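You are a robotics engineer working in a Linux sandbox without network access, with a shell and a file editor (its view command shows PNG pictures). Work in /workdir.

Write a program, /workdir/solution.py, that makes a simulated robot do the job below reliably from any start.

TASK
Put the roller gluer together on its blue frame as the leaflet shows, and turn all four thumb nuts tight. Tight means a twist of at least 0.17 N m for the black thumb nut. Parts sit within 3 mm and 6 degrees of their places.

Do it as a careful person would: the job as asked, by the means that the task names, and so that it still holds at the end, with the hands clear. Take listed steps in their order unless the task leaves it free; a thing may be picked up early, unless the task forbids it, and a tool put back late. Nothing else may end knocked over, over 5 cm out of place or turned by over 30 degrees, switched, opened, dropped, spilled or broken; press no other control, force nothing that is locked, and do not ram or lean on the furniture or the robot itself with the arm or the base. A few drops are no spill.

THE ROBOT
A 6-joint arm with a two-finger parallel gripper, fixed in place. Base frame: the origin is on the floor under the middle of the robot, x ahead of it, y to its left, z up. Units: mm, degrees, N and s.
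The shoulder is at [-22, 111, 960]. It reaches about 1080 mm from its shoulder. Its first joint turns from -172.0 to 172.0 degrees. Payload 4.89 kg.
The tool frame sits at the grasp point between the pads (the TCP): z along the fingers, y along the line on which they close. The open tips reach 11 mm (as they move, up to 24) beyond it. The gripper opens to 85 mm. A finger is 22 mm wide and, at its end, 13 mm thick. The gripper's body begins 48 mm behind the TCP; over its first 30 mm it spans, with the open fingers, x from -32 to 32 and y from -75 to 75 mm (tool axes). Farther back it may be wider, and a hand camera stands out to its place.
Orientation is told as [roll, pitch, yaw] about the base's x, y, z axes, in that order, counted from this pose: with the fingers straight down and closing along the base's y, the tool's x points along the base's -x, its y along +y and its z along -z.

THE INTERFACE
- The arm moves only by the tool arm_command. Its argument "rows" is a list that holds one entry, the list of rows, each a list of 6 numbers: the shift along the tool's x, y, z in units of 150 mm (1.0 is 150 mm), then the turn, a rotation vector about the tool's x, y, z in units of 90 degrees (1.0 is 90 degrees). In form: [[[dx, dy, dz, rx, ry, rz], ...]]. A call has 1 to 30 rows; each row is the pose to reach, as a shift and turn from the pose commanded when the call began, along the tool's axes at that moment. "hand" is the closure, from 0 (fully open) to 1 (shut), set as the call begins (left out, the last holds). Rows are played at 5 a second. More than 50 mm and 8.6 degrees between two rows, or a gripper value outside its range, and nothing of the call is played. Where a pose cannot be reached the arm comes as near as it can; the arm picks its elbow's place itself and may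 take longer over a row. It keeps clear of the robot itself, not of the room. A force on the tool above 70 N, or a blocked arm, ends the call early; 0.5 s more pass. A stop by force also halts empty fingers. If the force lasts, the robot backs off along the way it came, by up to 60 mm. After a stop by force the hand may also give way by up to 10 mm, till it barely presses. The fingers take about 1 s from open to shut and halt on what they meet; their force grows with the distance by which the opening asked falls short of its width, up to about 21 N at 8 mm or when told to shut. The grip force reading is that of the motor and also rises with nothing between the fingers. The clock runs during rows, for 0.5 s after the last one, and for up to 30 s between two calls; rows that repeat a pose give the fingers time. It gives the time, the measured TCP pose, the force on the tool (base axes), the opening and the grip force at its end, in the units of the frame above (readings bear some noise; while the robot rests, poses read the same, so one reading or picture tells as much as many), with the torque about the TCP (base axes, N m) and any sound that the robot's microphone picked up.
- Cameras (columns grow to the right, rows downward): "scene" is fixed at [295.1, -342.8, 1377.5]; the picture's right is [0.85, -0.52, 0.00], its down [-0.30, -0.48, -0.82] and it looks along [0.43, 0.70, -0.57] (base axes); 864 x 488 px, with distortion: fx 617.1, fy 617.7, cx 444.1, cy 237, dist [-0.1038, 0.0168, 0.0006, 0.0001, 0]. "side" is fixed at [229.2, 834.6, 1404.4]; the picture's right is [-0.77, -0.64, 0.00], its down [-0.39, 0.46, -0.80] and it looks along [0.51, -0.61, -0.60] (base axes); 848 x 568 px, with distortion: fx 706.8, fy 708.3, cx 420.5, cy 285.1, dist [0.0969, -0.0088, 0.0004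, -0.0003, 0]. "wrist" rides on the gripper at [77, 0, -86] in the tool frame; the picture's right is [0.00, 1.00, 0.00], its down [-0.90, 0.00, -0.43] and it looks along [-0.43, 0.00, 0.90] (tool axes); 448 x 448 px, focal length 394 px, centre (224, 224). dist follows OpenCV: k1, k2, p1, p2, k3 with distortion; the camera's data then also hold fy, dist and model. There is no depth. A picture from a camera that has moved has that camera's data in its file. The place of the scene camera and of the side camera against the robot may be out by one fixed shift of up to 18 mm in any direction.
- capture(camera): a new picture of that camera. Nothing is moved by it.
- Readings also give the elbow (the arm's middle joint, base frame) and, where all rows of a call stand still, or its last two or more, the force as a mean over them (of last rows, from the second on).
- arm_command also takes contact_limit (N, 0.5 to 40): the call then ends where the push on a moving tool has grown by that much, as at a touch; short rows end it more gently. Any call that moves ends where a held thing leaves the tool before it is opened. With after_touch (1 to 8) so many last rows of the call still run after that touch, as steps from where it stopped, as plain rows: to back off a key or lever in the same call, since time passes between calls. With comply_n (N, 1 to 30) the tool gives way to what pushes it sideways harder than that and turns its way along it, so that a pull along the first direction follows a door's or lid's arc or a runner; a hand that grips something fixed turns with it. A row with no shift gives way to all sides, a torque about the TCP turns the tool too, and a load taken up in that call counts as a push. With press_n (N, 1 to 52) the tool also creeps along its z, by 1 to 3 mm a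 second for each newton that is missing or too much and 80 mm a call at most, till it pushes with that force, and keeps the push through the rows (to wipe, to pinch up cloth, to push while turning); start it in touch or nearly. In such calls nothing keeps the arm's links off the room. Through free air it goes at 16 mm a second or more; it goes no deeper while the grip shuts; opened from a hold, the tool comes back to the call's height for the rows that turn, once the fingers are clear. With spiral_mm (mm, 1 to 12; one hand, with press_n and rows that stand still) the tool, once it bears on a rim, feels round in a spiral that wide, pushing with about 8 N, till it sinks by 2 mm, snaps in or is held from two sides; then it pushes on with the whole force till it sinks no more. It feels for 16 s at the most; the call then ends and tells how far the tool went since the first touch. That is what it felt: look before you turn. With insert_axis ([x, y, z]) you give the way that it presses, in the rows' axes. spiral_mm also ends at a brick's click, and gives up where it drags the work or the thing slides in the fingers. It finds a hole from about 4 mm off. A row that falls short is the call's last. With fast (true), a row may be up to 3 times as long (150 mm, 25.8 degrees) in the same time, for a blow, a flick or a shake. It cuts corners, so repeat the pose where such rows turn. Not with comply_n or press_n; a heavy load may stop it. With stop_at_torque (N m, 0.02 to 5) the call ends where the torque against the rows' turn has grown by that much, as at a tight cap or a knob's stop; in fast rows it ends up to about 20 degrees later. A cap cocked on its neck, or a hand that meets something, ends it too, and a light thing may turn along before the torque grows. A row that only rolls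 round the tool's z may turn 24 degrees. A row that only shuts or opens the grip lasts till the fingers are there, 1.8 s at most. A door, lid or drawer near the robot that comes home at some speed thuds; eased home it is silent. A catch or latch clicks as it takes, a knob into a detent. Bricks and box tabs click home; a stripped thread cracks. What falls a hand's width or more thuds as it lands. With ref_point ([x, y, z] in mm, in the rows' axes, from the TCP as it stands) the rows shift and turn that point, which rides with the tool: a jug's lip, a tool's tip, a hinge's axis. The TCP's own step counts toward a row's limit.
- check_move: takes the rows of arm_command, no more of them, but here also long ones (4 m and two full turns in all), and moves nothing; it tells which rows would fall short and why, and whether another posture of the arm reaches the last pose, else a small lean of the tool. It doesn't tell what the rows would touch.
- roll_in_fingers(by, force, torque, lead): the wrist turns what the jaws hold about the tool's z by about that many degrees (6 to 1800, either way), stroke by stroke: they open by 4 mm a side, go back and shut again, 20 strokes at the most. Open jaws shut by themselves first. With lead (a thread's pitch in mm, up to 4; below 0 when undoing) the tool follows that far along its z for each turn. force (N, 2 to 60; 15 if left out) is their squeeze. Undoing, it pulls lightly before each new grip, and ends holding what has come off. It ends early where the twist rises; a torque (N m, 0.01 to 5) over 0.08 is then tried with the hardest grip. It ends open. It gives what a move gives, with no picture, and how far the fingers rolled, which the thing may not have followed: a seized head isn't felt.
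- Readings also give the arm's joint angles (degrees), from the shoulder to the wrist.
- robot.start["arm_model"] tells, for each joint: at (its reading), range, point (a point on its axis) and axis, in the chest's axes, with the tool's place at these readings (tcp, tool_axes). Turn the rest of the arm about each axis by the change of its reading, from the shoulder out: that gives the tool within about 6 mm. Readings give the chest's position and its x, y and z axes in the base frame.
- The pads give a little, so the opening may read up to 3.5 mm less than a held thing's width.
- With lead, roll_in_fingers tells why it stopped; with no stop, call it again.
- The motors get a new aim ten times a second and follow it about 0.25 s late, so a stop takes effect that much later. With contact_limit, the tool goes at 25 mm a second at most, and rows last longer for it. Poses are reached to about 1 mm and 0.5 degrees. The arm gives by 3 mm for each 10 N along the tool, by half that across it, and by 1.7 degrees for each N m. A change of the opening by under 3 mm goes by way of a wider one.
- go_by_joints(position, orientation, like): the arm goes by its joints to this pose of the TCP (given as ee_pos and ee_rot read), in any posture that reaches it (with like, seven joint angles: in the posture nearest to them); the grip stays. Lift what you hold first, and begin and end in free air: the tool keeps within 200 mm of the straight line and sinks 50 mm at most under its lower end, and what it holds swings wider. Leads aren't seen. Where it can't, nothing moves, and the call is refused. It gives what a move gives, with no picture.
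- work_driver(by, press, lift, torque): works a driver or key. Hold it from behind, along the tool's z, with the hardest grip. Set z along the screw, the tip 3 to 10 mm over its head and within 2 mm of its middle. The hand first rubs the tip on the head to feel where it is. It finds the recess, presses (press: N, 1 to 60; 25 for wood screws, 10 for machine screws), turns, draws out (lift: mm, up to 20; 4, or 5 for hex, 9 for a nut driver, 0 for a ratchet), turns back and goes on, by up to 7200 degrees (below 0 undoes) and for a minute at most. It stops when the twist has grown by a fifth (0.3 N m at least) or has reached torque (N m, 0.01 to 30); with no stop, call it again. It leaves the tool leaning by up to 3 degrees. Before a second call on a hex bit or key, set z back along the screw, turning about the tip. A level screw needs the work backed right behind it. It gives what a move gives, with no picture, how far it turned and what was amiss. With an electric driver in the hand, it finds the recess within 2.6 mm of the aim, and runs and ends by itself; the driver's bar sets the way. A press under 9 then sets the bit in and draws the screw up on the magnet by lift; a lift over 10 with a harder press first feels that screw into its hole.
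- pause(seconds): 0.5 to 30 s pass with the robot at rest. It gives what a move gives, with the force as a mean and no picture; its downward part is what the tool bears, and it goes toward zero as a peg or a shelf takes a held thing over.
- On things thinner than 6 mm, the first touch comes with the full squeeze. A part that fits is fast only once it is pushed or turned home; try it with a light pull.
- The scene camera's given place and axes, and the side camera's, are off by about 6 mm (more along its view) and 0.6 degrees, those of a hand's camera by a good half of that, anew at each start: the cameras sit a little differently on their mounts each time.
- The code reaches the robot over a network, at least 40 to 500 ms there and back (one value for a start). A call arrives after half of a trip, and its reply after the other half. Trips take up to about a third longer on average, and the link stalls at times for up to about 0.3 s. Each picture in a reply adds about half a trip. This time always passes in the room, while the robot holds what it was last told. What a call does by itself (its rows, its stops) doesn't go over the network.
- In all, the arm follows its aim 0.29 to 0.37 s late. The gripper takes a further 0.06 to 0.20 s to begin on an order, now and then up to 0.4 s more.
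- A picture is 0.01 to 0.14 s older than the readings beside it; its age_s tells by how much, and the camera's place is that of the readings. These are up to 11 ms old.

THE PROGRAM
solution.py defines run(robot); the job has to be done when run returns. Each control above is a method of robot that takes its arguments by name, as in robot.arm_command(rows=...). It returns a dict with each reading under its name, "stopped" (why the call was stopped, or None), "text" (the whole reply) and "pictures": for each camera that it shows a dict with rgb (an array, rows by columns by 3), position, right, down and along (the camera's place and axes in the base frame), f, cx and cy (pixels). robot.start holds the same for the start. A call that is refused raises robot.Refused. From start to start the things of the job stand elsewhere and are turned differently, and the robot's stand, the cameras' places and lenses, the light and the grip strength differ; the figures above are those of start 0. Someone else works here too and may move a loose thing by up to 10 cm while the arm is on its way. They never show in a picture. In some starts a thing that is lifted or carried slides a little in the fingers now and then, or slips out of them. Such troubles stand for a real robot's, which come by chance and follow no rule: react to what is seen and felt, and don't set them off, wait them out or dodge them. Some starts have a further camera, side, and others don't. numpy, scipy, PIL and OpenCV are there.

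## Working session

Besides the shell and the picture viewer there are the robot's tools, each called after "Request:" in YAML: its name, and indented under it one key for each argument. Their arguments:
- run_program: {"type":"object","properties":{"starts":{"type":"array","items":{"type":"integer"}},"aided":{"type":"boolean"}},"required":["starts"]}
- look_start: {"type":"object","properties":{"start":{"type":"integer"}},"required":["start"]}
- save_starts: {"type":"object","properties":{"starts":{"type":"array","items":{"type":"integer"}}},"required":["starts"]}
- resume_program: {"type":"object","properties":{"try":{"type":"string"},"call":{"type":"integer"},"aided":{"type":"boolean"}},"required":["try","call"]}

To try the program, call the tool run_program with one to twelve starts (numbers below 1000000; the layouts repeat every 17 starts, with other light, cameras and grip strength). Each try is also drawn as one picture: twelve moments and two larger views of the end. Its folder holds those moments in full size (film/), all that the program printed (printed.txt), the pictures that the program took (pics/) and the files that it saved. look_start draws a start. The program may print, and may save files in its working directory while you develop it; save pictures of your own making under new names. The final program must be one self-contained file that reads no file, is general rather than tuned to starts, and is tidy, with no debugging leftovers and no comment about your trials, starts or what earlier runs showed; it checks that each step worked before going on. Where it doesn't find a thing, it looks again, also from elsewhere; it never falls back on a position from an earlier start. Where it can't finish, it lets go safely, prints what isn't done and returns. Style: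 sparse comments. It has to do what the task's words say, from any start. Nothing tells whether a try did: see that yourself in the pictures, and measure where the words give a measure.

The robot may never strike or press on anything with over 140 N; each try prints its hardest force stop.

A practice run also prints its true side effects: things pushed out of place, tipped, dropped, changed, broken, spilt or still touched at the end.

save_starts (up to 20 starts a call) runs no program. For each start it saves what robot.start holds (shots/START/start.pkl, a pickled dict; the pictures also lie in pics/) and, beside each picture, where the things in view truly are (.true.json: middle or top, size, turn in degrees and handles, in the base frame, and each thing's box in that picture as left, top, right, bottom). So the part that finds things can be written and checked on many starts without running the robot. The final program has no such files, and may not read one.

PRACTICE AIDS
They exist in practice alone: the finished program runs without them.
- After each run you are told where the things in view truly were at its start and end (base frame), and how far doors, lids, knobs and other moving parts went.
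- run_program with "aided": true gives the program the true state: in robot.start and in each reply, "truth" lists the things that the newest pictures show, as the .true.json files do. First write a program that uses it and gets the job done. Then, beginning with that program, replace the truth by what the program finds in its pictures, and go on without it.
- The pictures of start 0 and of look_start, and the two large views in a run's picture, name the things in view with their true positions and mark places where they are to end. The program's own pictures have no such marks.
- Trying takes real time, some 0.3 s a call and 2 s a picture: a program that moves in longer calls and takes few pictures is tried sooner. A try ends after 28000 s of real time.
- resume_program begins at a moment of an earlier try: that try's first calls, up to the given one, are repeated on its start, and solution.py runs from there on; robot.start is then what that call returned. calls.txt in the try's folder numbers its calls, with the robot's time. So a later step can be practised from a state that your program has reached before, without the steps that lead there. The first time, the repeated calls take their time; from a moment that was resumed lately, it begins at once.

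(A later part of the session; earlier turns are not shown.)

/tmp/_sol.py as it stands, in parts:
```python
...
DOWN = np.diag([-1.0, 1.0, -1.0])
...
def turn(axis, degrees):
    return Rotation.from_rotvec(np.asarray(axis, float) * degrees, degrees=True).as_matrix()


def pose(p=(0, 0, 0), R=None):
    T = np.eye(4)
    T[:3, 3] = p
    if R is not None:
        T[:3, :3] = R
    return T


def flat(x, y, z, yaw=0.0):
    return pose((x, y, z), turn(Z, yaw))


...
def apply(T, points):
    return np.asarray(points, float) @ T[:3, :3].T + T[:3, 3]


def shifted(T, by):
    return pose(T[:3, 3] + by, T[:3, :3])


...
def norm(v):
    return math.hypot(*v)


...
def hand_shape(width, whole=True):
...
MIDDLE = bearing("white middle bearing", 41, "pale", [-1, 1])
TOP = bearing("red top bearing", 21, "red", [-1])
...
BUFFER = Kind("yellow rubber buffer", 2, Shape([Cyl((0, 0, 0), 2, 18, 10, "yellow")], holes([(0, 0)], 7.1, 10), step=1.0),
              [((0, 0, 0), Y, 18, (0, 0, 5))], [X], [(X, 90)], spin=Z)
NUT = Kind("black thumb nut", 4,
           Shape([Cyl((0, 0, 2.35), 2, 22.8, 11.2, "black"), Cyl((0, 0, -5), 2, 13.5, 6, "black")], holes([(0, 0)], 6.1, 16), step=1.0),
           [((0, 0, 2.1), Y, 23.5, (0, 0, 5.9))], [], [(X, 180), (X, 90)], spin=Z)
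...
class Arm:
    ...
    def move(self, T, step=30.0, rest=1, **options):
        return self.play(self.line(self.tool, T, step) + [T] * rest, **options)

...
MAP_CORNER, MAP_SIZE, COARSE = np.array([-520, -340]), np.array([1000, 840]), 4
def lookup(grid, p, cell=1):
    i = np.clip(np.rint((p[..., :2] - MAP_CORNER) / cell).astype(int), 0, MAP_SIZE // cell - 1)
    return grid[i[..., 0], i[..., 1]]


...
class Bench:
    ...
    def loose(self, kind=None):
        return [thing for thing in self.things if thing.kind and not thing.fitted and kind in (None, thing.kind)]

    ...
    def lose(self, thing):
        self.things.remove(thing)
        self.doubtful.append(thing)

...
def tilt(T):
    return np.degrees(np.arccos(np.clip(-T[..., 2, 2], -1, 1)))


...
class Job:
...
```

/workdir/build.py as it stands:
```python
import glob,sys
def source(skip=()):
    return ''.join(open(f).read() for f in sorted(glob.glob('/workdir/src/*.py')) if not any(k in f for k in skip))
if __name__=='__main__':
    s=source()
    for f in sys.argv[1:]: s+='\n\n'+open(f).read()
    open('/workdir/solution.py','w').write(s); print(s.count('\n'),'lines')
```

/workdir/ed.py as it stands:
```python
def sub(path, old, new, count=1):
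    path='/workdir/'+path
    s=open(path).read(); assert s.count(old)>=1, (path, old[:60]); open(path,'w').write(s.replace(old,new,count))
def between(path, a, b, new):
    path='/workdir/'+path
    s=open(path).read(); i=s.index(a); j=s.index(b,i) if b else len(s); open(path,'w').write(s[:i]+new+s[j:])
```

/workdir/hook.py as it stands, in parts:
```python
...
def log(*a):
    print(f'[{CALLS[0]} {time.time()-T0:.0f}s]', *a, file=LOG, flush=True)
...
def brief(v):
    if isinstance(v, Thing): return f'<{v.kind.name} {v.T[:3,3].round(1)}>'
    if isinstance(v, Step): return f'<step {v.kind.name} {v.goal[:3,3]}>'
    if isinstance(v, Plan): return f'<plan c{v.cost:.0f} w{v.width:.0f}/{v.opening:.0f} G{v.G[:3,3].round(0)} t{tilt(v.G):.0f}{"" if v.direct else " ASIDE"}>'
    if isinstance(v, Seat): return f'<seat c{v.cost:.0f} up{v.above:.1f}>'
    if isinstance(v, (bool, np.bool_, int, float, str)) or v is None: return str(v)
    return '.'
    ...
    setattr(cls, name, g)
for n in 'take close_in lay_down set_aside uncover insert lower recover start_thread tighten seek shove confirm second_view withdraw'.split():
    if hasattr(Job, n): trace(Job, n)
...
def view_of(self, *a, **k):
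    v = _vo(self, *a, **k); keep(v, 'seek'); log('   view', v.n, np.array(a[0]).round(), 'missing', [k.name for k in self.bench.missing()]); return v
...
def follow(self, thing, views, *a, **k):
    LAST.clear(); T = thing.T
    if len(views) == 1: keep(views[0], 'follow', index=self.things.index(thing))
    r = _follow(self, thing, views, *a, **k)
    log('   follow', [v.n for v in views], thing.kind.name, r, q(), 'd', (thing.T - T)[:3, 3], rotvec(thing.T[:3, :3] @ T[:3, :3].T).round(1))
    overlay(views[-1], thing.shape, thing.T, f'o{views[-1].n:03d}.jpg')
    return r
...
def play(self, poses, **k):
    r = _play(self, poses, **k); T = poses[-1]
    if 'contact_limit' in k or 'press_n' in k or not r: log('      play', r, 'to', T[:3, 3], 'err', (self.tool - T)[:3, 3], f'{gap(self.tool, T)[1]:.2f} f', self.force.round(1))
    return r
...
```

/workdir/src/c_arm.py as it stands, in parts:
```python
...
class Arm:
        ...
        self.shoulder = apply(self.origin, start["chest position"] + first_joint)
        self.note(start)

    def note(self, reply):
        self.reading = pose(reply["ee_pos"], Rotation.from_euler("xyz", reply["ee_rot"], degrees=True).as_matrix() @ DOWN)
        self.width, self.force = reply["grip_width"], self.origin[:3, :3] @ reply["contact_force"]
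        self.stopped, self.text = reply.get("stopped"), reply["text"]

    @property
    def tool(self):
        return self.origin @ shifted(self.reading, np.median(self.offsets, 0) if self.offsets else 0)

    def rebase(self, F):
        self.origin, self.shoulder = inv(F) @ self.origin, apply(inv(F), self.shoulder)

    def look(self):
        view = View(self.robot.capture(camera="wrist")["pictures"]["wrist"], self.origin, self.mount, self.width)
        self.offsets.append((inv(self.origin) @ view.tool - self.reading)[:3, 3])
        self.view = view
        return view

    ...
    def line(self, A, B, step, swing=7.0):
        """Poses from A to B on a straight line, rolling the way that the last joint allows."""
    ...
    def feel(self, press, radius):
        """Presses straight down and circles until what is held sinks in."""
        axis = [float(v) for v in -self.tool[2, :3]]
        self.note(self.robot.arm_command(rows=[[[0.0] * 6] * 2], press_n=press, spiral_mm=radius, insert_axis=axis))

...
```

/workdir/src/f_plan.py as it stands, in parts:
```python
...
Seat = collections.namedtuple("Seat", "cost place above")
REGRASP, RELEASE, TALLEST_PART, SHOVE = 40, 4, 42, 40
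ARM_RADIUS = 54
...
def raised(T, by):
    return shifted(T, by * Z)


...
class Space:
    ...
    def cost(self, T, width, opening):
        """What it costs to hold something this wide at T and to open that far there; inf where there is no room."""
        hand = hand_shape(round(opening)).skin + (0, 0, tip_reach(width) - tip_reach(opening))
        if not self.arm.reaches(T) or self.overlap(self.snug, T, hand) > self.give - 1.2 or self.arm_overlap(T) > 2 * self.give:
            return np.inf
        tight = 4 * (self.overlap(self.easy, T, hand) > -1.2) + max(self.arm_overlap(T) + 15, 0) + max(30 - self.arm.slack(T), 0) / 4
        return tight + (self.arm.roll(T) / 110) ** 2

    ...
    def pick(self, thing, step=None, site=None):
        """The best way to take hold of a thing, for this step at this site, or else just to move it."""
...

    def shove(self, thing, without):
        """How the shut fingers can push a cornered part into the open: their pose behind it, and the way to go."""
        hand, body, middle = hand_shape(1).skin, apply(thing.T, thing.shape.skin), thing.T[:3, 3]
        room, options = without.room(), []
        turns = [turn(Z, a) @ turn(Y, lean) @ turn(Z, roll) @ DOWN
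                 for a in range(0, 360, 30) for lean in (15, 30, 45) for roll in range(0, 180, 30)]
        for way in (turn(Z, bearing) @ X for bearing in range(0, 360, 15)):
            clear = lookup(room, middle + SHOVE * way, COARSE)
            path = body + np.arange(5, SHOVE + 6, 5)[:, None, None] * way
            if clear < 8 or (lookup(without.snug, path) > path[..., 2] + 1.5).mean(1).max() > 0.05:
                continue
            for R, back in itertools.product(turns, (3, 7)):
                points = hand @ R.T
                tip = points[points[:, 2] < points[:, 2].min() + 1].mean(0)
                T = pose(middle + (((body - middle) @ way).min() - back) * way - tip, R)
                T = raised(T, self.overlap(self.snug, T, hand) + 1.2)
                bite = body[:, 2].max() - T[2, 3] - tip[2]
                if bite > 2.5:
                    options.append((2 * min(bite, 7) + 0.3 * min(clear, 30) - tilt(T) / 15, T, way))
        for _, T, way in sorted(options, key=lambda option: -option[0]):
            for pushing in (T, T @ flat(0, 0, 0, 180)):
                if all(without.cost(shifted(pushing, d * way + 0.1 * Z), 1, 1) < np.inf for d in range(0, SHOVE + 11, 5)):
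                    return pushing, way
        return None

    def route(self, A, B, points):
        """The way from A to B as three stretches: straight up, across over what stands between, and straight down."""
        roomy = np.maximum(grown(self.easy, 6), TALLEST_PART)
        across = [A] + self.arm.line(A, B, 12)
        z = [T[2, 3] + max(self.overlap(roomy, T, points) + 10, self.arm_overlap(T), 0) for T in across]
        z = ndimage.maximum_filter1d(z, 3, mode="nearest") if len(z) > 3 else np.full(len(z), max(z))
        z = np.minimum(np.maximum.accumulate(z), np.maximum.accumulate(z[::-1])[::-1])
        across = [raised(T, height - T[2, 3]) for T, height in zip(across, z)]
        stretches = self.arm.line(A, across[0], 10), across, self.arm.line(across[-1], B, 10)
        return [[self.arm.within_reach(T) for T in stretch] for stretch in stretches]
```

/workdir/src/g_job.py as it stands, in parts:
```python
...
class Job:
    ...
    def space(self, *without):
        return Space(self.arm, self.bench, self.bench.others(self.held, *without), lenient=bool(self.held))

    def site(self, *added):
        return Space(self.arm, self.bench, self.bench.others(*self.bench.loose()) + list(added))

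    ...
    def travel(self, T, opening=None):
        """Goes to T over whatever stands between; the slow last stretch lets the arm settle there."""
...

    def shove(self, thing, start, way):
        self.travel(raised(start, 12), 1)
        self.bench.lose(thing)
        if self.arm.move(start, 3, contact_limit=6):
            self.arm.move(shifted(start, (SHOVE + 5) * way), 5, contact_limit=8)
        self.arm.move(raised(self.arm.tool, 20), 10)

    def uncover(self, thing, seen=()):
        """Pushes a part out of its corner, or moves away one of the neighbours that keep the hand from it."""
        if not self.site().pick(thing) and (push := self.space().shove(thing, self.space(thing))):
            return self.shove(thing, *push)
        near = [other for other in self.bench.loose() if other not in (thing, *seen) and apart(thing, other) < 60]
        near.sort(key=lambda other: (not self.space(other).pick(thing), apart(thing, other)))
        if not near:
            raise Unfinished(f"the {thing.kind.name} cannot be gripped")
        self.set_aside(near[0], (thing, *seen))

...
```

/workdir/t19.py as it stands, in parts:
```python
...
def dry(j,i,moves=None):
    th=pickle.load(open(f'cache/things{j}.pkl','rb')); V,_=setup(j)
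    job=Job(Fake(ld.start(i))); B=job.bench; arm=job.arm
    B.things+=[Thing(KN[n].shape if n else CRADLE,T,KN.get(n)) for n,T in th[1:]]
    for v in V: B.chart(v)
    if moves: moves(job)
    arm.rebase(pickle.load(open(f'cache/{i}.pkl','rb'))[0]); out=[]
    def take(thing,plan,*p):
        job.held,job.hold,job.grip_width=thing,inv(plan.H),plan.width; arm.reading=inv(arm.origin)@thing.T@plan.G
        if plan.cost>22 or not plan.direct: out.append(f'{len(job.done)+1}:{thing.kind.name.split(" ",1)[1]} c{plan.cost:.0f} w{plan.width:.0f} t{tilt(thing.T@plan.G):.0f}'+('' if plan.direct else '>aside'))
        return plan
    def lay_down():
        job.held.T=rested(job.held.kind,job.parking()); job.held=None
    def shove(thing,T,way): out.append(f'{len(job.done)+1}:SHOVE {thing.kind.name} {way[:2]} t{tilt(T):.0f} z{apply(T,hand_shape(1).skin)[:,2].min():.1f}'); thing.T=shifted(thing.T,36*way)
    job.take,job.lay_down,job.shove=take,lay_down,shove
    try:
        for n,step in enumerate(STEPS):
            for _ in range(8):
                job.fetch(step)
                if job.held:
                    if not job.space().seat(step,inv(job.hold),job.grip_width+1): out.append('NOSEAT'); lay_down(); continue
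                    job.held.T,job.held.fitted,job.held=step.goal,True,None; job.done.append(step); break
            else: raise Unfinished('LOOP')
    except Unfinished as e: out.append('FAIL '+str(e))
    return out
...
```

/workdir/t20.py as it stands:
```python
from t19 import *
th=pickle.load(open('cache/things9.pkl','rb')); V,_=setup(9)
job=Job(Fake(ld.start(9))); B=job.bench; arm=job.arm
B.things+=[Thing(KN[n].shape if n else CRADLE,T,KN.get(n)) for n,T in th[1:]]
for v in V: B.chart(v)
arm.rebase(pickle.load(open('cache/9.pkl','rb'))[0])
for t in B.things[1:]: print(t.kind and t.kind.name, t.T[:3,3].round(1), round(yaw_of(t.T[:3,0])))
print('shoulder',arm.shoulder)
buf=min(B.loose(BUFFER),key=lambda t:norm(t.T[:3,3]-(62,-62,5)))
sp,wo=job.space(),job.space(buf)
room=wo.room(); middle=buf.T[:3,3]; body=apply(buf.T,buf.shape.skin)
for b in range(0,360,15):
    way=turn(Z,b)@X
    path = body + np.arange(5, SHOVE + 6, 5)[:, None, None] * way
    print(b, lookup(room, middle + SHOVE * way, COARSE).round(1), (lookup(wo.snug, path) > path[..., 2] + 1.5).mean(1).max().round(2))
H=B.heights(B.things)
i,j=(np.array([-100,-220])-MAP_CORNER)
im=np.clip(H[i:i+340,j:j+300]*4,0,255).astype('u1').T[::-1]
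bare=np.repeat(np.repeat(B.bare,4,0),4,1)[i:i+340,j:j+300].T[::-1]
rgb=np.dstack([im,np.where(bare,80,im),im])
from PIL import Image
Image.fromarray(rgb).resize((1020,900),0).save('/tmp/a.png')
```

View /tmp/a.png

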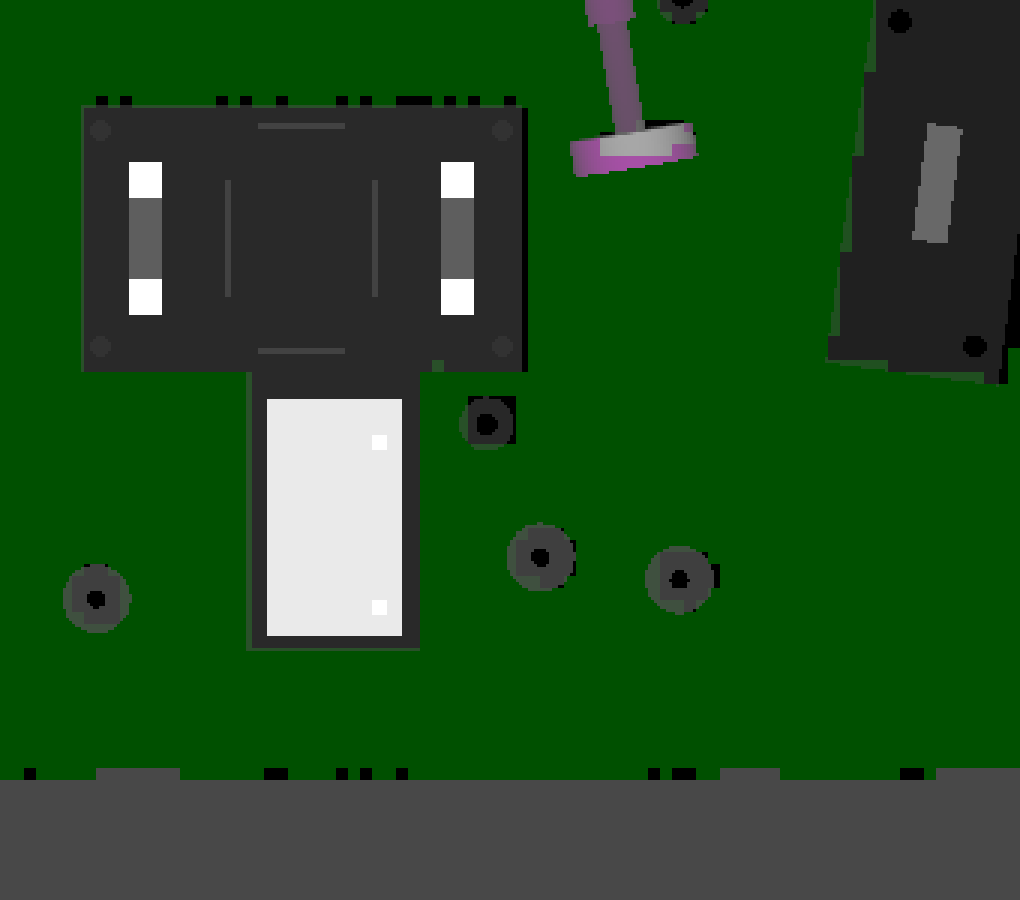

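```bash
cd /workdir && python - <<'EOF'
from ed import *
between('src/f_plan.py','    def shove(self, thing, without):','    def route(self',
'''    def drag(self, thing):
        """How a fingertip on top of a cornered part can draw it into the open: the shut hand's pose, and the way to go."""
        hand, body, middle = hand_shape(1).skin, apply(thing.T, thing.shape.skin), thing.T[:3, 3]
        top, room, options = body[body[:, 2] > body[:, 2].max() - 1], self.room(), []
        for bearing in range(0, 360, 15):
            way = turn(Z, bearing) @ X
            path = body + np.arange(5, DRAG + 6, 5)[:, None, None] * way
            if (lookup(self.snug, path) > path[..., 2] + 1.5).mean(1).max() > 0.05:
                continue
            clear = min(lookup(room, middle + DRAG * way, COARSE), 35)
            rear = top[np.linalg.norm((top - middle + 30 * way)[:, :2], axis=1).argmin()] + 2.5 * way
            for aside, lean, roll in itertools.product((0, 40, -40, 80, -80), (10, 25, 40), range(0, 360, 45)):
                R = turn(Z, bearing + aside) @ turn(Y, lean) @ turn(Z, roll) @ DOWN
                points = hand @ R.T
                tip = points[points[:, 2] < points[:, 2].min() + 0.5].mean(0)
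                options.append((0.1 * abs(lean - 25) + 0.03 * abs(aside) + 0.02 * (roll % 90) - 0.5 * clear, pose(rear - tip, R), way))
        for _, T, way in sorted(options, key=lambda option: option[0]):
            if all(self.cost(shifted(T, d * way - 1.5 * Z), 1, 1) < 12 for d in range(0, DRAG + 1, 5)):
                return T, way
        return None

''')
sub('src/f_plan.py','TALLEST_PART, SHOVE = 40, 4, 42, 40','TALLEST_PART, DRAG = 40, 4, 42, 40')
between('src/g_job.py','    def shove(self, thing, start, way):','    def uncover(self',
'''    def drag(self, thing, start, way):
        arm = self.arm
        self.travel(raised(start, 12), 1)
        self.bench.lose(thing)
        arm.move(raised(start, -3), 2, contact_limit=2)
        arm.move(shifted(arm.tool, DRAG * way - 0.5 * Z), 4, contact_limit=10)
        arm.move(raised(arm.tool, 20), 10)

''')
sub('src/g_job.py','''        """Pushes a part out of its corner, or moves away one of the neighbours that keep the hand from it."""
        if not self.site().pick(thing) and (push := self.space().shove(thing, self.space(thing))):
            return self.shove(thing, *push)''','''        """Draws a part out of its corner, or moves away one of the neighbours that keep the hand from it."""
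        if not self.site().pick(thing) and (pull := self.space(thing).drag(thing)):
            return self.drag(thing, *pull)''')
sub('hook.py','seek shove confirm','seek drag confirm')
sub('t19.py','job.take,job.lay_down,job.shove=','job.take,job.lay_down,job.drag=')
EOF
cat ed.py; python build.py && OMP_NUM_THREADS=1 python t19.py '[(9,9)]'
```

```text
def sub(path, old, new, count=1):
    path='/workdir/'+path
    s=open(path).read(); assert s.count(old)>=1, (path, old[:60]); open(path,'w').write(s.replace(old,new,count))
def between(path, a, b, new):
    path='/workdir/'+path
    s=open(path).read(); i=s.index(a); j=s.index(b,i) if b else len(s); open(path,'w').write(s[:i]+new+s[j:])
1759 lines
9 9 ['1:SHOVE yellow rubber buffer [1. 0.] t40 z10.0'] 57
```

```bash
cd /workdir && cat > exp5.py <<'EOF'
def work(self):
    b=self.bench
    buf=min(b.loose(BUFFER),key=lambda t:norm(t.T[:3,3]-(62,-62,5)))
    todo=[buf]+[t for t in b.loose(BUFFER) if t is not buf]+b.loose(NUT)[:2]+b.loose(TOP)[:1]+b.loose(MIDDLE)[:1]
    for t in todo:
        pull=self.space(t).drag(t)
        if not pull: log('no drag',brief(t)); continue
        log('DRAG',brief(t),pull[1],tilt(pull[0]))
        self.drag(t,*pull)
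        p=t.T[:3,3]+DRAG*pull[1]
        v=self.view_of(p,230)
        t.T=shifted(t.T,DRAG*pull[1]*.9); b.things.append(t); b.doubtful=[]
        b.follow(t,[v]); log('NOW',brief(t))
Job.work=work
EOF
python build.py hook.py exp5.py
```

```text
1922 lines
```

Request:
run_program:
  starts: [9,26]
  aided: true

```text
start 9: the program ran to its end; ended at 183 s after 65 calls; force stops 0; side effects: none; picture: runs/024_start9/film.png
truly, at the start (base frame, mm): brass lower bearing middle [597.0, 324.0, 750.0], turned -58.0 degrees; brass lower bearing middle [444.0, 414.0, 750.0], turned -100.0 degrees; white middle bearing middle [612.0, 396.0, 760.0], turned 97.0 degrees; white middle bearing middle [456.0, 357.0, 760.0], turned -113.0 degrees; red top bearing middle [556.0, 393.0, 750.0], turned 85.0 degrees; red top bearing middle [580.0, 435.0, 750.0], turned -100.0 degrees; orange glue pan middle [716.0, 424.0, 752.0], turned -126.0 degrees; brass glue roller middle [674.0, 107.0, 764.0], turned -170.0 degrees; green press roller middle [743.0, 224.0, 762.0], turned -43.0 degrees; silver bridge plate middle [593.0, -7.0, 753.0], turned -8.0 degrees; yellow rubber buffer middle [513.0, 143.0, 745.0], turned 109.0 degrees; yellow rubber buffer middle [655.0, 78.0, 745.0], turned 104.0 degrees; cream feed plate middle [769.0, 110.0, 745.0], turned -98.0 degrees; purple guide bar middle [762.0, 358.0, 747.0], turned -88.0 degrees; black thumb nut middle [461.0, 79.0, 748.0], turned 173.0 degrees; black thumb nut middle [534.0, 336.0, 748.0], turned -42.0 degrees
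truly, at the end (base frame, mm): brass lower bearing middle [597.0, 324.0, 750.0], turned -58.0 degrees; brass lower bearing middle [444.0, 414.0, 750.0], turned -100.0 degrees; white middle bearing middle [612.0, 396.0, 760.0], turned 97.0 degrees; white middle bearing middle [453.0, 355.0, 760.0], turned -113.0 degrees; red top bearing middle [556.0, 385.0, 750.0], turned 85.0 degrees; red top bearing middle [580.0, 435.0, 750.0], turned -100.0 degrees; orange glue pan middle [716.0, 424.0, 752.0], turned -126.0 degrees; brass glue roller middle [674.0, 107.0, 764.0], turned -170.0 degrees; green press roller middle [743.0, 224.0, 762.0], turned -43.0 degrees; silver bridge plate middle [593.0, -7.0, 753.0], turned -8.0 degrees; yellow rubber buffer middle [514.0, 142.0, 745.0], turned 110.0 degrees; yellow rubber buffer middle [656.0, 78.0, 745.0], turned 105.0 degrees; cream feed plate middle [769.0, 110.0, 745.0], turned -98.0 degrees; purple guide bar middle [762.0, 358.0, 747.0], turned -88.0 degrees; black thumb nut middle [463.0, 78.0, 748.0], turned 177.0 degrees; black thumb nut middle [503.0, 318.0, 748.0], turned -43.0 degrees
The gluer is together, and its four thumb nuts are tight.
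done 0 calls 65 198s

start 26: the program ran to its end; ended at 174 s after 64 calls; force stops 0; side effects: none; picture: runs/024_start26/film.png
truly, at the start (base frame, mm): brass lower bearing middle [597.0, 324.0, 750.0], turned -58.0 degrees; brass lower bearing middle [444.0, 414.0, 750.0], turned -100.0 degrees; white middle bearing middle [612.0, 395.0, 760.0], turned 97.0 degrees; white middle bearing middle [456.0, 357.0, 760.0], turned -113.0 degrees; red top bearing middle [556.0, 393.0, 750.0], turned 85.0 degrees; red top bearing middle [580.0, 435.0, 750.0], turned -100.0 degrees; orange glue pan middle [717.0, 423.0, 752.0], turned -126.0 degrees; brass glue roller middle [674.0, 106.0, 764.0], turned -170.0 degrees; green press roller middle [743.0, 223.0, 762.0], turned -43.0 degrees; silver bridge plate middle [593.0, -7.0, 753.0], turned -8.0 degrees; yellow rubber buffer middle [513.0, 143.0, 745.0], turned 109.0 degrees; yellow rubber buffer middle [655.0, 78.0, 745.0], turned 104.0 degrees; cream feed plate middle [769.0, 110.0, 745.0], turned -98.0 degrees; purple guide bar middle [762.0, 357.0, 747.0], turned -88.0 degrees; black thumb nut middle [461.0, 79.0, 748.0], turned 173.0 degrees; black thumb nut middle [534.0, 335.0, 748.0], turned -43.0 degrees
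truly, at the end (base frame, mm): brass lower bearing middle [597.0, 324.0, 750.0], turned -58.0 degrees; brass lower bearing middle [444.0, 414.0, 750.0], turned -100.0 degrees; white middle bearing middle [612.0, 395.0, 760.0], turned 97.0 degrees; white middle bearing middle [451.0, 351.0, 760.0], turned -113.0 degrees; red top bearing middle [556.0, 393.0, 750.0], turned 85.0 degrees; red top bearing middle [580.0, 435.0, 750.0], turned -100.0 degrees; orange glue pan middle [717.0, 423.0, 752.0], turned -126.0 degrees; brass glue roller middle [674.0, 106.0, 764.0], turned -170.0 degrees; green press roller middle [743.0, 223.0, 762.0], turned -43.0 degrees; silver bridge plate middle [593.0, -7.0, 753.0], turned -8.0 degrees; yellow rubber buffer middle [513.0, 142.0, 745.0], turned 111.0 degrees; yellow rubber buffer middle [656.0, 77.0, 745.0], turned 106.0 degrees; cream feed plate middle [769.0, 110.0, 745.0], turned -98.0 degrees; purple guide bar middle [762.0, 357.0, 747.0], turned -88.0 degrees; black thumb nut middle [462.0, 79.0, 748.0], turned 173.0 degrees; black thumb nut middle [500.0, 316.0, 748.0], turned -42.0 degrees
The gluer is together, and its four thumb nuts are tight.
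done 0 calls 64 192s
```

```bash
cd /workdir && cat runs/024_start9/log.txt | cut -c1-220; cat runs/024_start26/log.txt | cut -c1-220 | head -24
```

```text
[21 71s] survey 20 missing [] mount [ 78.86   4.27 -95.18] origin [575.44 204.73 740.42]
[21 72s] DRAG <yellow rubber buffer [ 61.7 -61.9   5. ]> [1. 0. 0.] 39.99999999999999
[21 72s] drag <yellow rubber buffer [ 61.7 -61.9   5. ]> . .
[22 92s] lose <yellow rubber buffer [ 61.7 -61.9   5. ]>
[23 95s]       play False to [ 61.35 -61.77  35.53] err [0.14 0.68 0.97] 0.19 f [-0.   0.2 -0.8]
[24 98s]       play True to [101.49 -61.09  36.  ] err [-0.2  -0.3   0.28] 0.00 f [-0.  -0.8 -0.6]
[28 106s]    view 11 [102. -62.   5.] missing ['yellow rubber buffer']
[28 106s]    follow [11] yellow rubber buffer False (-0.00 0.00 0.99 sh1.0) (0.00 0.01 0.99 sh1.0) d [0. 0. 0.] [0. 0. 0.]
[28 106s] NOW <yellow rubber buffer [ 97.7 -61.9   5. ]>
[28 107s] DRAG <yellow rubber buffer [127.   80.5   5. ]> [0.71 0.71 0.  ] 9.999999999999902
[28 107s] drag <yellow rubber buffer [127.   80.5   5. ]> . .
[30 111s] lose <yellow rubber buffer [127.   80.5   5. ]>
[31 114s]       play False to [126.96  69.84  33.02] err [ 0.24 -0.94  2.1 ] 0.35 f [ 0.4 -0.2  0.8]
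[32 117s]       play True to [155.48  97.19  34.62] err [ 0.42  0.22 -0.89] 0.10 f [-0.1  0.  -0.8]
[36 124s]    view 12 [155. 109.   5.] missing ['yellow rubber buffer']
[36 124s]    follow [12] yellow rubber buffer False (-0.00 0.00 0.99 sh1.0) (0.00 0.00 0.99 sh1.0) d [0. 0. 0.] [0. 0. 0.]
[36 124s] NOW <yellow rubber buffer [152.5 106.    5. ]>
[36 125s] DRAG <black thumb nut [-130.7  -41.2    8. ]> [ 0.5  -0.87  0.  ] 24.99999999999999
[36 125s] drag <black thumb nut [-130.7  -41.2    8. ]> . .
[37 128s] lose <black thumb nut [-130.7  -41.2    8. ]>
[38 131s]       play True to [-136.25  -31.48   41.05] err [-0.35 -0.31 -0.71] 0.32 f [0.2 1.1 1.2]
[39 134s]       play True to [-116.6   -66.43   39.85] err [ 0.5  -0.36  0.65] 0.10 f [-0.5  0.4  2.3]
[43 142s]    view 13 [-111.  -76.    8.] missing ['black thumb nut']
[43 142s]    follow [13] black thumb nut True (0.76 1.00 0.92 sh1.0) d [-0.96  0.77 -0.  ] [-0. -0. -0.]
[43 142s] NOW <black thumb nut [-113.6  -71.6    8. ]>
[43 143s] DRAG <black thumb nut [ 126.1 -113.5    8. ]> [0.71 0.71 0.  ] 24.99999999999999
[43 143s] drag <black thumb nut [ 126.1 -113.5    8. ]> . .
[45 148s] lose <black thumb nut [ 126.1 -113.5    8. ]>
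[46 150s]       play False to [ 120.23 -119.71   39.79] err [-0.04 -0.1   2.03] 0.19 f [-0.6 -0.8 -0.2]
[47 153s]       play True to [148.47 -91.52  41.31] err [ 0.42 -0.29  0.21] 0.00 f [-0.1 -0.5  0.5]
[51 159s]    view 14 [154. -85.   8.] missing ['black thumb nut']
[51 159s]    follow [14] black thumb nut False (-0.00 0.00 0.99 sh1.0) (0.00 0.00 0.99 sh1.0) d [0. 0. 0.] [0. 0. 0.]
[51 159s] NOW <black thumb nut [151.5 -88.1   8. ]>
[51 160s] DRAG <red top bearing [-187.7  -19.3   10.5]> [1. 0. 0.] 24.99999999999999
[51 160s] drag <red top bearing [-187.7  -19.3   10.5]> . .
[52 164s] lose <red top bearing [-187.7  -19.3   10.5]>
[53 166s]       play False to [-194.58  -20.31   44.84] err [ 0.07 -0.71  2.17] 0.14 f [-0.3 -0.1  0.2]
[54 170s]       play True to [-154.51  -21.02   46.51] err [-0.3  -0.1  -0.12] 0.00 f [-0.5 -0.2  0.5]
[58 177s]    view 15 [-148.  -19.   11.] missing ['red top bearing']
[58 177s]    follow [15] red top bearing True (-0.00 0.05 0.99 sh1.0) (0.87 0.95 0.51 sh1.0) d [-28.56   0.37   0.  ] [-0.  -0.  -0.2]
[58 177s] NOW <red top bearing [-180.3  -18.9   10.5]>
[58 178s] DRAG <white middle bearing [-152.  -118.8   20.5]> [ 0.87 -0.5   0.  ] 24.99999999999999
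[58 178s] drag <white middle bearing [-152.  -118.8   20.5]> . .
[59 184s] lose <white middle bearing [-152.  -118.8   20.5]>
[60 186s]       play False to [-156.19 -111.38   64.84] err [-0.11 -0.54  1.64] 0.21 f [0.3 0.5 1. ]
[61 189s]       play True to [-121.66 -131.92   65.98] err [-0.44  0.3   0.66] 0.00 f [-0.3 -0.7  0.9]
[64 196s]    view 16 [-117. -139.   21.] missing ['white middle bearing']
[64 196s]    follow [16] white middle bearing True (-0.00 0.00 0.99 sh1.0) (0.74 0.97 0.95 sh1.0) d [-29.24  15.09  -0.  ] [ 0.  -0.  -0.3]
[64 196s] NOW <white middle bearing [-150.  -121.7   20.5]>
[64 196s] withdraw
[65 198s] END done 0
[21 68s] survey 20 missing [] mount [ 72.98  -0.85 -84.96] origin [573.93 206.29 740.22]
[21 69s] DRAG <yellow rubber buffer [ 61.8 -61.7   5. ]> [1. 0. 0.] 39.99999999999999
[21 69s] drag <yellow rubber buffer [ 61.8 -61.7   5. ]> . .
[22 90s] lose <yellow rubber buffer [ 61.8 -61.7   5. ]>
[23 93s]       play False to [ 61.4  -61.81  35.53] err [ 0.31 -0.29  1.35] 0.18 f [-0.2  0.4  0.8]
[24 96s]       play True to [101.71 -62.09  36.37] err [-0.5 -0.2 -0.1] 0.00 f [ 0.3 -0.1  0.1]
[28 104s]    view 11 [102. -62.   5.] missing ['yellow rubber buffer']
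[28 105s]    follow [11] yellow rubber buffer False (-0.00 0.00 0.99 sh1.0) (0.00 0.00 0.99 sh1.0) d [0. 0. 0.] [0. 0. 0.]
[28 105s] NOW <yellow rubber buffer [ 97.8 -61.7   5. ]>
[28 105s] DRAG <yellow rubber buffer [127.   80.2   5. ]> [0.71 0.71 0.  ] 9.999999999999902
[28 105s] drag <yellow rubber buffer [127.   80.2   5. ]> . .
[29 109s] lose <yellow rubber buffer [127.   80.2   5. ]>
[30 110s]       play False to [126.75  69.75  33.02] err [-0.46 -0.39  2.46] 0.36 f [0.2 0.3 1. ]
[31 114s]       play True to [154.57  97.64  34.97] err [0.11 0.12 0.23] 0.00 f [ 0.  -0.1  0.6]
[35 120s]    view 12 [155. 109.   5.] missing ['yellow rubber buffer']
[35 120s]    follow [12] yellow rubber buffer False (0.00 0.00 1.00 sh1.0) (0.00 0.01 0.99 sh1.0) d [0. 0. 0.] [0. 0. 0.]
[35 120s] NOW <yellow rubber buffer [152.5 105.7   5. ]>
[35 121s] DRAG <black thumb nut [ 126.1 -113.4    8. ]> [0.71 0.71 0.  ] 24.99999999999999
[35 121s] drag <black thumb nut [ 126.1 -113.4    8. ]> . .
[36 124s] lose <black thumb nut [ 126.1 -113.4    8. ]>
[37 127s]       play False to [ 120.08 -119.45   39.79] err [ 0.24 -0.62  2.39] 0.14 f [0.4 0.6 1.8]
[38 129s]       play True to [148.6  -91.79  41.68] err [ 0.61  0.02 -0.27] 0.00 f [-0.3  0.  -0.1]
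[42 135s]    view 13 [154. -85.   8.] missing ['black thumb nut']
[42 135s]    follow [13] black thumb nut False (-0.00 0.00 0.99 sh1.0) (0.00 0.00 0.99 sh1.0) d [0. 0. 0.] [0. 0. 0.]
```

```bash
cd /workdir && python - <<'EOF'
from ed import *
sub('src/g_job.py','''        arm.move(shifted(arm.tool, DRAG * way - 0.5 * Z), 4, contact_limit=10)
''','''        arm.play([arm.tool] * 3 + arm.line(arm.tool, shifted(arm.tool, DRAG * way), 2.5), press_n=3, insert_axis=arm.downward)
''')
sub('src/c_arm.py','''        axis = [float(v) for v in -self.tool[2, :3]]
        self.note(self.robot.arm_command(rows=[[[0.0] * 6] * 2], press_n=press, spiral_mm=radius, insert_axis=axis))''','''        self.note(self.robot.arm_command(rows=[[[0.0] * 6] * 2], press_n=press, spiral_mm=radius, insert_axis=self.downward))''')
sub('src/c_arm.py','''    def rebase(self, F):''','''    @property
    def downward(self):
        return [float(v) for v in -self.tool[2, :3]]

    def rebase(self, F):''')
EOF
python build.py hook.py exp5.py
```

```text
1925 lines
```

Request:
run_program:
  starts: [9,26]

```text
start 9: the program ran to its end; ended at 194 s after 65 calls; force stops 0; side effects: none; picture: runs/025_start9/film.png
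truly, at the start (base frame, mm): brass lower bearing middle [597.0, 324.0, 750.0], turned -58.0 degrees; brass lower bearing middle [444.0, 414.0, 750.0], turned -100.0 degrees; white middle bearing middle [612.0, 396.0, 760.0], turned 97.0 degrees; white middle bearing middle [456.0, 357.0, 760.0], turned -113.0 degrees; red top bearing middle [556.0, 393.0, 750.0], turned 85.0 degrees; red top bearing middle [580.0, 435.0, 750.0], turned -100.0 degrees; orange glue pan middle [716.0, 424.0, 752.0], turned -126.0 degrees; brass glue roller middle [674.0, 107.0, 764.0], turned -170.0 degrees; green press roller middle [743.0, 224.0, 762.0], turned -43.0 degrees; silver bridge plate middle [593.0, -7.0, 753.0], turned -8.0 degrees; yellow rubber buffer middle [513.0, 143.0, 745.0], turned 109.0 degrees; yellow rubber buffer middle [655.0, 78.0, 745.0], turned 104.0 degrees; cream feed plate middle [769.0, 110.0, 745.0], turned -98.0 degrees; purple guide bar middle [762.0, 358.0, 747.0], turned -88.0 degrees; black thumb nut middle [461.0, 79.0, 748.0], turned 173.0 degrees; black thumb nut middle [534.0, 336.0, 748.0], turned -42.0 degrees
truly, at the end (base frame, mm): brass lower bearing middle [687.0, 327.0, 750.0], turned -45.0 degrees; brass lower bearing middle [444.0, 414.0, 750.0], turned -100.0 degrees; white middle bearing middle [612.0, 396.0, 760.0], turned 97.0 degrees; white middle bearing middle [436.0, 323.0, 760.0], turned -113.0 degrees; red top bearing middle [556.0, 352.0, 750.0], turned 85.0 degrees; red top bearing middle [580.0, 435.0, 750.0], turned -100.0 degrees; orange glue pan middle [716.0, 424.0, 752.0], turned -126.0 degrees; brass glue roller middle [674.0, 107.0, 764.0], turned -170.0 degrees; green press roller middle [743.0, 224.0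, 762.0], turned -43.0 degrees; silver bridge plate middle [593.0, -7.0, 753.0], turned -8.0 degrees; yellow rubber buffer middle [513.0, 137.0, 745.0], turned 110.0 degrees; yellow rubber buffer middle [663.0, 70.0, 745.0], turned 107.0 degrees; cream feed plate middle [769.0, 110.0, 745.0], turned -98.0 degrees; purple guide bar middle [762.0, 358.0, 747.0], turned -88.0 degrees; black thumb nut middle [490.0, 51.0, 748.0], turned 173.0 degrees; black thumb nut middle [499.0, 315.0, 748.0], turned -43.0 degrees
The gluer is together, and its four thumb nuts are tight.
done 0 calls 65 202s

start 26: the program ran to its end; ended at 186 s after 64 calls; force stops 0; side effects: none; picture: runs/025_start26/film.png
truly, at the start (base frame, mm): brass lower bearing middle [597.0, 324.0, 750.0], turned -58.0 degrees; brass lower bearing middle [444.0, 414.0, 750.0], turned -100.0 degrees; white middle bearing middle [612.0, 395.0, 760.0], turned 97.0 degrees; white middle bearing middle [456.0, 357.0, 760.0], turned -113.0 degrees; red top bearing middle [556.0, 393.0, 750.0], turned 85.0 degrees; red top bearing middle [580.0, 435.0, 750.0], turned -100.0 degrees; orange glue pan middle [717.0, 423.0, 752.0], turned -126.0 degrees; brass glue roller middle [674.0, 106.0, 764.0], turned -170.0 degrees; green press roller middle [743.0, 223.0, 762.0], turned -43.0 degrees; silver bridge plate middle [593.0, -7.0, 753.0], turned -8.0 degrees; yellow rubber buffer middle [513.0, 143.0, 745.0], turned 109.0 degrees; yellow rubber buffer middle [655.0, 78.0, 745.0], turned 104.0 degrees; cream feed plate middle [769.0, 110.0, 745.0], turned -98.0 degrees; purple guide bar middle [762.0, 357.0, 747.0], turned -88.0 degrees; black thumb nut middle [461.0, 79.0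, 748.0], turned 173.0 degrees; black thumb nut middle [534.0, 335.0, 748.0], turned -43.0 degrees
truly, at the end (base frame, mm): brass lower bearing middle [597.0, 324.0, 750.0], turned -58.0 degrees; brass lower bearing middle [444.0, 414.0, 750.0], turned -100.0 degrees; white middle bearing middle [612.0, 395.0, 760.0], turned 97.0 degrees; white middle bearing middle [436.0, 322.0, 760.0], turned -113.0 degrees; red top bearing middle [556.0, 393.0, 750.0], turned 85.0 degrees; red top bearing middle [580.0, 475.0, 750.0], turned -100.0 degrees; orange glue pan middle [717.0, 423.0, 752.0], turned -126.0 degrees; brass glue roller middle [674.0, 106.0, 764.0], turned -170.0 degrees; green press roller middle [743.0, 223.0, 762.0], turned -43.0 degrees; silver bridge plate middle [593.0, -7.0, 753.0], turned -8.0 degrees; yellow rubber buffer middle [513.0, 135.0, 745.0], turned 110.0 degrees; yellow rubber buffer middle [661.0, 72.0, 745.0], turned 104.0 degrees; cream feed plate middle [769.0, 110.0, 745.0], turned -98.0 degrees; purple guide bar middle [762.0, 357.0, 747.0], turned -88.0 degrees; black thumb nut middle [490.0, 51.0, 748.0], turned 173.0 degrees; black thumb nut middle [498.0, 316.0, 748.0], turned -42.0 degrees
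The gluer is together, and its four thumb nuts are tight.
done 0 calls 64 198s
```

```bash
cd /workdir && cat runs/025_start9/log.txt | grep -v 'lose\|drag <\|view' | cut -c1-200; cat runs/025_start26/log.txt | grep -v 'lose\|drag <\|view' | cut -c1-200 | head -30
```

```text
[21 73s] survey 20 missing [] mount [ 78.89   4.44 -94.95] origin [575.45 204.73 740.22]
[21 74s] DRAG <yellow rubber buffer [ 61.8 -61.9   5. ]> [1. 0. 0.] 39.99999999999999
[23 94s]       play False to [ 61.41 -61.94  35.53] err [0.44 0.44 1.13] 0.28 f [-0.4 -1.   0.6]
[24 98s]       play True to [101.84 -61.5   36.66] err [-0.6  -0.18 -5.62] 0.10 f [ 0.2 -0.1 -0.6]
[28 106s]    follow [11] yellow rubber buffer False (-0.00 0.00 0.99 sh1.0) (0.00 0.00 0.99 sh1.0) d [0. 0. 0.] [0. 0. 0.]
[28 106s] NOW <yellow rubber buffer [ 97.8 -61.9   5. ]>
[28 107s] DRAG <yellow rubber buffer [127.   80.5   5. ]> [0.71 0.71 0.  ] 9.999999999999902
[31 113s]       play False to [127.25  69.6   33.02] err [-0.05 -0.29  2.24] 0.23 f [-0.9  0.1  0.5]
[32 118s]       play True to [155.48  97.6   35.25] err [-0.29 -0.08 -1.09] 0.10 f [0.6 0.5 0.1]
[36 123s]    follow [12] yellow rubber buffer False (0.00 0.05 0.99 sh1.0) (0.00 0.00 0.99 sh1.0) d [0. 0. 0.] [0. 0. 0.]
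[36 124s] NOW <yellow rubber buffer [152.4 106.    5. ]>
[36 125s] DRAG <black thumb nut [-130.6  -41.3    8. ]> [ 0.5  -0.87  0.  ] 24.99999999999999
[38 130s]       play True to [-136.39  -31.68   41.05] err [0.03 0.73 0.15] 0.15 f [ 0.1 -0.3 -0.5]
[39 135s]       play True to [-116.36  -65.59   41.21] err [ 0.31 -0.35 -1.04] 0.10 f [-0.4 -0.6  2.6]
[43 142s]    follow [13] black thumb nut True (0.79 0.94 0.92 sh1.0) d [ 2.19 -3.56 -0.  ] [0. 0. 0.]
[43 142s] NOW <black thumb nut [-110.4  -76.     8. ]>
[43 143s] DRAG <black thumb nut [ 126.2 -113.6    8. ]> [0.71 0.71 0.  ] 24.99999999999999
[46 149s]       play False to [ 120.38 -119.84   39.79] err [-0.44 -0.55  2.09] 0.25 f [ 0.2 -0.1  0.4]
[47 157s]       play True to [148.23 -92.1   41.87] err [-0.39  0.52 -0.09] 0.18 f [-0.9  0.2  3.2]
[51 163s]    follow [14] black thumb nut True (0.49 0.30 0.73 sh1.0) (0.82 0.98 0.96 sh1.0) d [ 2.27  3.9  -0.  ] [-0.  -0.   2.8]
[51 163s] NOW <black thumb nut [153.9 -84.2   8. ]>
[51 163s] DRAG <red top bearing [-187.7  -19.3   10.5]> [1. 0. 0.] 24.99999999999999
[53 170s]       play False to [-194.55  -20.34   44.84] err [0.66 0.37 2.41] 0.09 f [-0.2  0.7  0.7]
[54 176s]       play True to [-153.88  -19.97   47.25] err [-0.4   0.01 -0.02] 0.10 f [-0.9  0.1  2.6]
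[58 182s]    follow [15] red top bearing True (0.37 0.58 0.48 sh1.0) (0.85 0.93 0.45 sh1.0) d [4.21 0.37 0.  ] [ 0.   0.  -0.1]
[58 182s] NOW <red top bearing [-147.5  -18.9   10.5]>
[58 183s] DRAG <white middle bearing [-151.9 -118.8   20.5]> [ 0.87 -0.5   0.  ] 24.99999999999999
[60 189s]       play False to [-156.19 -111.39   64.84] err [ 0.14 -0.3   1.82] 0.23 f [ 0.  -0.7 -0. ]
[61 195s]       play True to [-121.42 -131.69   66.66] err [-0.54 -0.09 -0.04] 0.22 f [-0.7 -0.4  2.2]
[64 201s]    follow [16] white middle bearing True (0.49 0.70 0.79 sh1.0) (0.71 0.99 0.91 sh1.0) d [ 2.9  -2.21  0.  ] [ 0.  -0.  -0.4]
[64 201s] NOW <white middle bearing [-117.9 -139.    20.5]>
[64 201s] withdraw
[65 202s] END done 0
[21 70s] survey 20 missing [] mount [ 72.93  -0.85 -84.91] origin [573.96 206.29 740.17]
[21 71s] DRAG <yellow rubber buffer [ 61.8 -61.7   5. ]> [1. 0. 0.] 39.99999999999999
[23 91s]       play False to [ 61.37 -61.33  35.53] err [-0.5  -0.34  1.37] 0.27 f [0.1 0.4 0.7]
[24 96s]       play True to [100.87 -61.66  36.9 ] err [-0.    0.3  -4.81] 0.10 f [ 0.3 -0.   0.7]
[28 103s]    follow [11] yellow rubber buffer False (0.00 0.04 1.00 sh1.0) (0.00 0.00 0.99 sh1.0) d [0. 0. 0.] [0. 0. 0.]
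[28 104s] NOW <yellow rubber buffer [ 97.8 -61.7   5. ]>
[28 105s] DRAG <yellow rubber buffer [127.   80.2   5. ]> [0.71 0.71 0.  ] 9.999999999999902
[30 109s]       play False to [127.34  69.28  33.02] err [-0.49  0.53  2.43] 0.15 f [-0.2 -0.2  1.2]
[31 114s]       play True to [155.14  98.09  35.45] err [-0.09 -0.48 -1.89] 0.00 f [0.5 0.7 0. ]
[35 119s]    follow [12] yellow rubber buffer False (0.00 0.04 0.99 sh1.0) (0.00 0.05 0.99 sh1.0) d [0. 0. 0.] [0. 0. 0.]
[35 119s] NOW <yellow rubber buffer [152.5 105.7   5. ]>
[35 120s] DRAG <black thumb nut [-130.4  -41.1    8. ]> [ 0.5  -0.87  0.  ] 24.99999999999999
[37 127s]       play True to [-136.94  -31.99   41.05] err [-0.71 -0.18 -0.22] 0.12 f [ 0.4  0.7 -0.5]
[38 132s]       play True to [-117.65  -66.81   40.83] err [-0.4  -0.36 -0.22] 0.14 f [-0.5  1.1  2.9]
[42 139s]    follow [13] black thumb nut True (0.73 0.96 0.91 sh1.0) d [ 1.56 -3.75  0.  ] [-0. -0. -0.]
[42 139s] NOW <black thumb nut [-110.9  -76.1    8. ]>
[42 140s] DRAG <black thumb nut [ 126.  -113.4    8. ]> [0.71 0.71 0.  ] 24.99999999999999
[44 146s]       play False to [ 120.44 -119.87   39.79] err [-0.08  0.48  2.46] 0.23 f [ 0.4 -0.5  0.9]
[45 154s]       play True to [148.64 -91.11  42.25] err [-0.39  0.32 -0.09] 0.10 f [-1.1 -0.   2.1]
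[49 160s]    follow [14] black thumb nut True (0.75 0.33 0.90 sh1.0) (0.91 1.00 0.94 sh1.0) d [ 3.01  3.81 -0.  ] [-0.  -0.  -3.8]
[49 160s] NOW <black thumb nut [154.5 -84.2   8. ]>
[49 161s] DRAG <red top bearing [-230.1    5.3   10.5]> [-1.  0.  0.] 24.99999999999999
[51 168s]       play False to [-222.55    9.1    44.84] err [-0.3   0.09  2.64] 0.23 f [ 0.1 -0.3  0.5]
[52 172s]       play True to [-262.85    9.19   47.48] err [0.4  0.1  0.01] 0.10 f [2.1 0.1 3.6]
[56 178s]    follow [15] red top bearing True (0.33 0.47 0.52 sh1.0) (0.87 0.80 0.58 sh1.0) d [-4.29 -0.22  0.  ] [0.  0.  0.3]
[56 178s] NOW <red top bearing [-270.4    5.    10.5]>
[56 179s] DRAG <white middle bearing [-151.8 -118.5   20.5]> [ 0.87 -0.5   0.  ] 24.99999999999999
[58 185s]       play False to [-156.03 -111.06   64.84] err [ 0.48 -0.26  2.09] 0.35 f [-0.9 -0.2  0.8]
[59 189s]       play True to [-120.91 -131.32   66.92] err [-0.34  0.1  -0.12] 0.10 f [-1.   0.9  3.4]
[63 196s]    follow [16] white middle bearing True (0.41 0.57 0.64 sh1.0) (0.72 0.88 0.95 sh1.0) d [ 3.12 -2.41  0.  ] [ 0.  -0.  -0.2]
```

```bash
cd /workdir && python - <<'EOF'
from ed import *
between('src/f_plan.py','    def drag(self, thing):','    def route(self',
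'''    def drag(self, thing):
        """How a fingertip behind a cornered part, or else on it, can draw it into the open: the shut hand's pose, and the way."""
        hand, body, middle = hand_shape(1).skin, apply(thing.T, thing.shape.skin), thing.T[:3, 3]
        top, room, options = body[body[:, 2] > body[:, 2].max() - 1], self.room(), []
        for bearing in range(0, 360, 15):
            way = turn(Z, bearing) @ X
            path = body + np.arange(5, DRAG + 6, 5)[:, None, None] * way
            if (lookup(self.snug, path) > path[..., 2] + 1.5).mean(1).max() > 0.05:
                continue
            clear = min(lookup(room, middle + DRAG * way, COARSE), 35)
            rear = top[np.linalg.norm((top - middle + 30 * way)[:, :2], axis=1).argmin()]
            for aside, lean, roll in itertools.product((0, 20, -20, 45, -45), (10, 25, 40, 52), range(0, 360, 45)):
                R = turn(Z, bearing + aside) @ turn(Y, lean) @ turn(Z, roll) @ DOWN
                points = hand @ R.T
                tip = points[points[:, 2] < points[:, 2].min() + 0.5].mean(0)
                cost = 0.1 * abs(lean - 25) + 0.1 * abs(aside) + 0.05 * (roll % 90) - 0.3 * clear
                options += [(cost, pose(rear - tip - 3 * way - 2 * Z, R), way), (cost + 20, pose(rear - tip + 2.5 * way, R), way)]
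        for _, T, way in sorted(options, key=lambda option: option[0]):
            if all(self.cost(shifted(T, d * way - Z), 1, 1) < 15 for d in range(0, DRAG + 1, 5)):
                return T, way
        return None

''')
sub('exp5.py','+b.loose(NUT)[:2]+b.loose(TOP)[:1]+b.loose(MIDDLE)[:1]','+b.loose(NUT)[:1]+b.loose(MIDDLE)[:1]')
EOF
python build.py && cat >> t20.py <<'EOF'
for dx,dy in ((0,0),(6,0),(12,0),(-5,0),(-5,-20),(-13,8)):
    buf.T=flat(61.8+dx,-61.9+dy,5); t=time.time()
    pull=job.space(buf).drag(buf); p=job.site().pick(buf)
    if pull:
        P=apply(pull[0],hand_shape(1).skin); print(dx,dy,pull[1].round(2),tilt(pull[0]).round(),P[:,2].min().round(1),pull[0][:3,2].round(2),p and p.cost,round(time.time()-t,1))
    else: print(dx,dy,None,p and p.cost)
EOF
OMP_NUM_THREADS=1 python t20.py | tail -6
```

```text
1763 lines
white middle bearing [-190.1   36.9   20.5] 7
black thumb nut [ 126.  -113.7    8. ] -1
black thumb nut [-130.5  -41.     8. ] -7
black thumb nut [ -68.3 -120.1    8. ] -4
black thumb nut [  79.7 -106.4    8. ] -4
shoulder [ 204.1  -515.92  219.1 ]Traceback (most recent call last):
  File "/workdir/t20.py", line 14, in <module>
    path = body + np.arange(5, SHOVE + 6, 5)[:, None, None] * way
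                               ^^^^^
NameError: name 'SHOVE' is not defined. Did you mean: 'HOVER'?
```

```bash
cd /workdir && sed -i 's/SHOVE/DRAG/g' t20.py && OMP_NUM_THREADS=1 python t20.py | tail -6
```

```text
0 0 [1. 0. 0.] 52.0 8.0 [-0.79  0.   -0.62] 70.29577530352115 4.7
6 0 [1. 0. 0.] 52.0 8.0 [-0.79  0.   -0.62] 34.047747550464145 1.8
12 0 [1. 0. 0.] 40.0 8.0 [-0.64  0.   -0.77] 11.163310887735939 0.8
-5 0 [1. 0. 0.] 52.0 10.0 [-0.79  0.   -0.62] None 2.1
-5 -20 [-0. -1.  0.] 25.0 8.0 [-0.3   0.3  -0.91] 11.924009376733132 1.2
-13 8 None None
```

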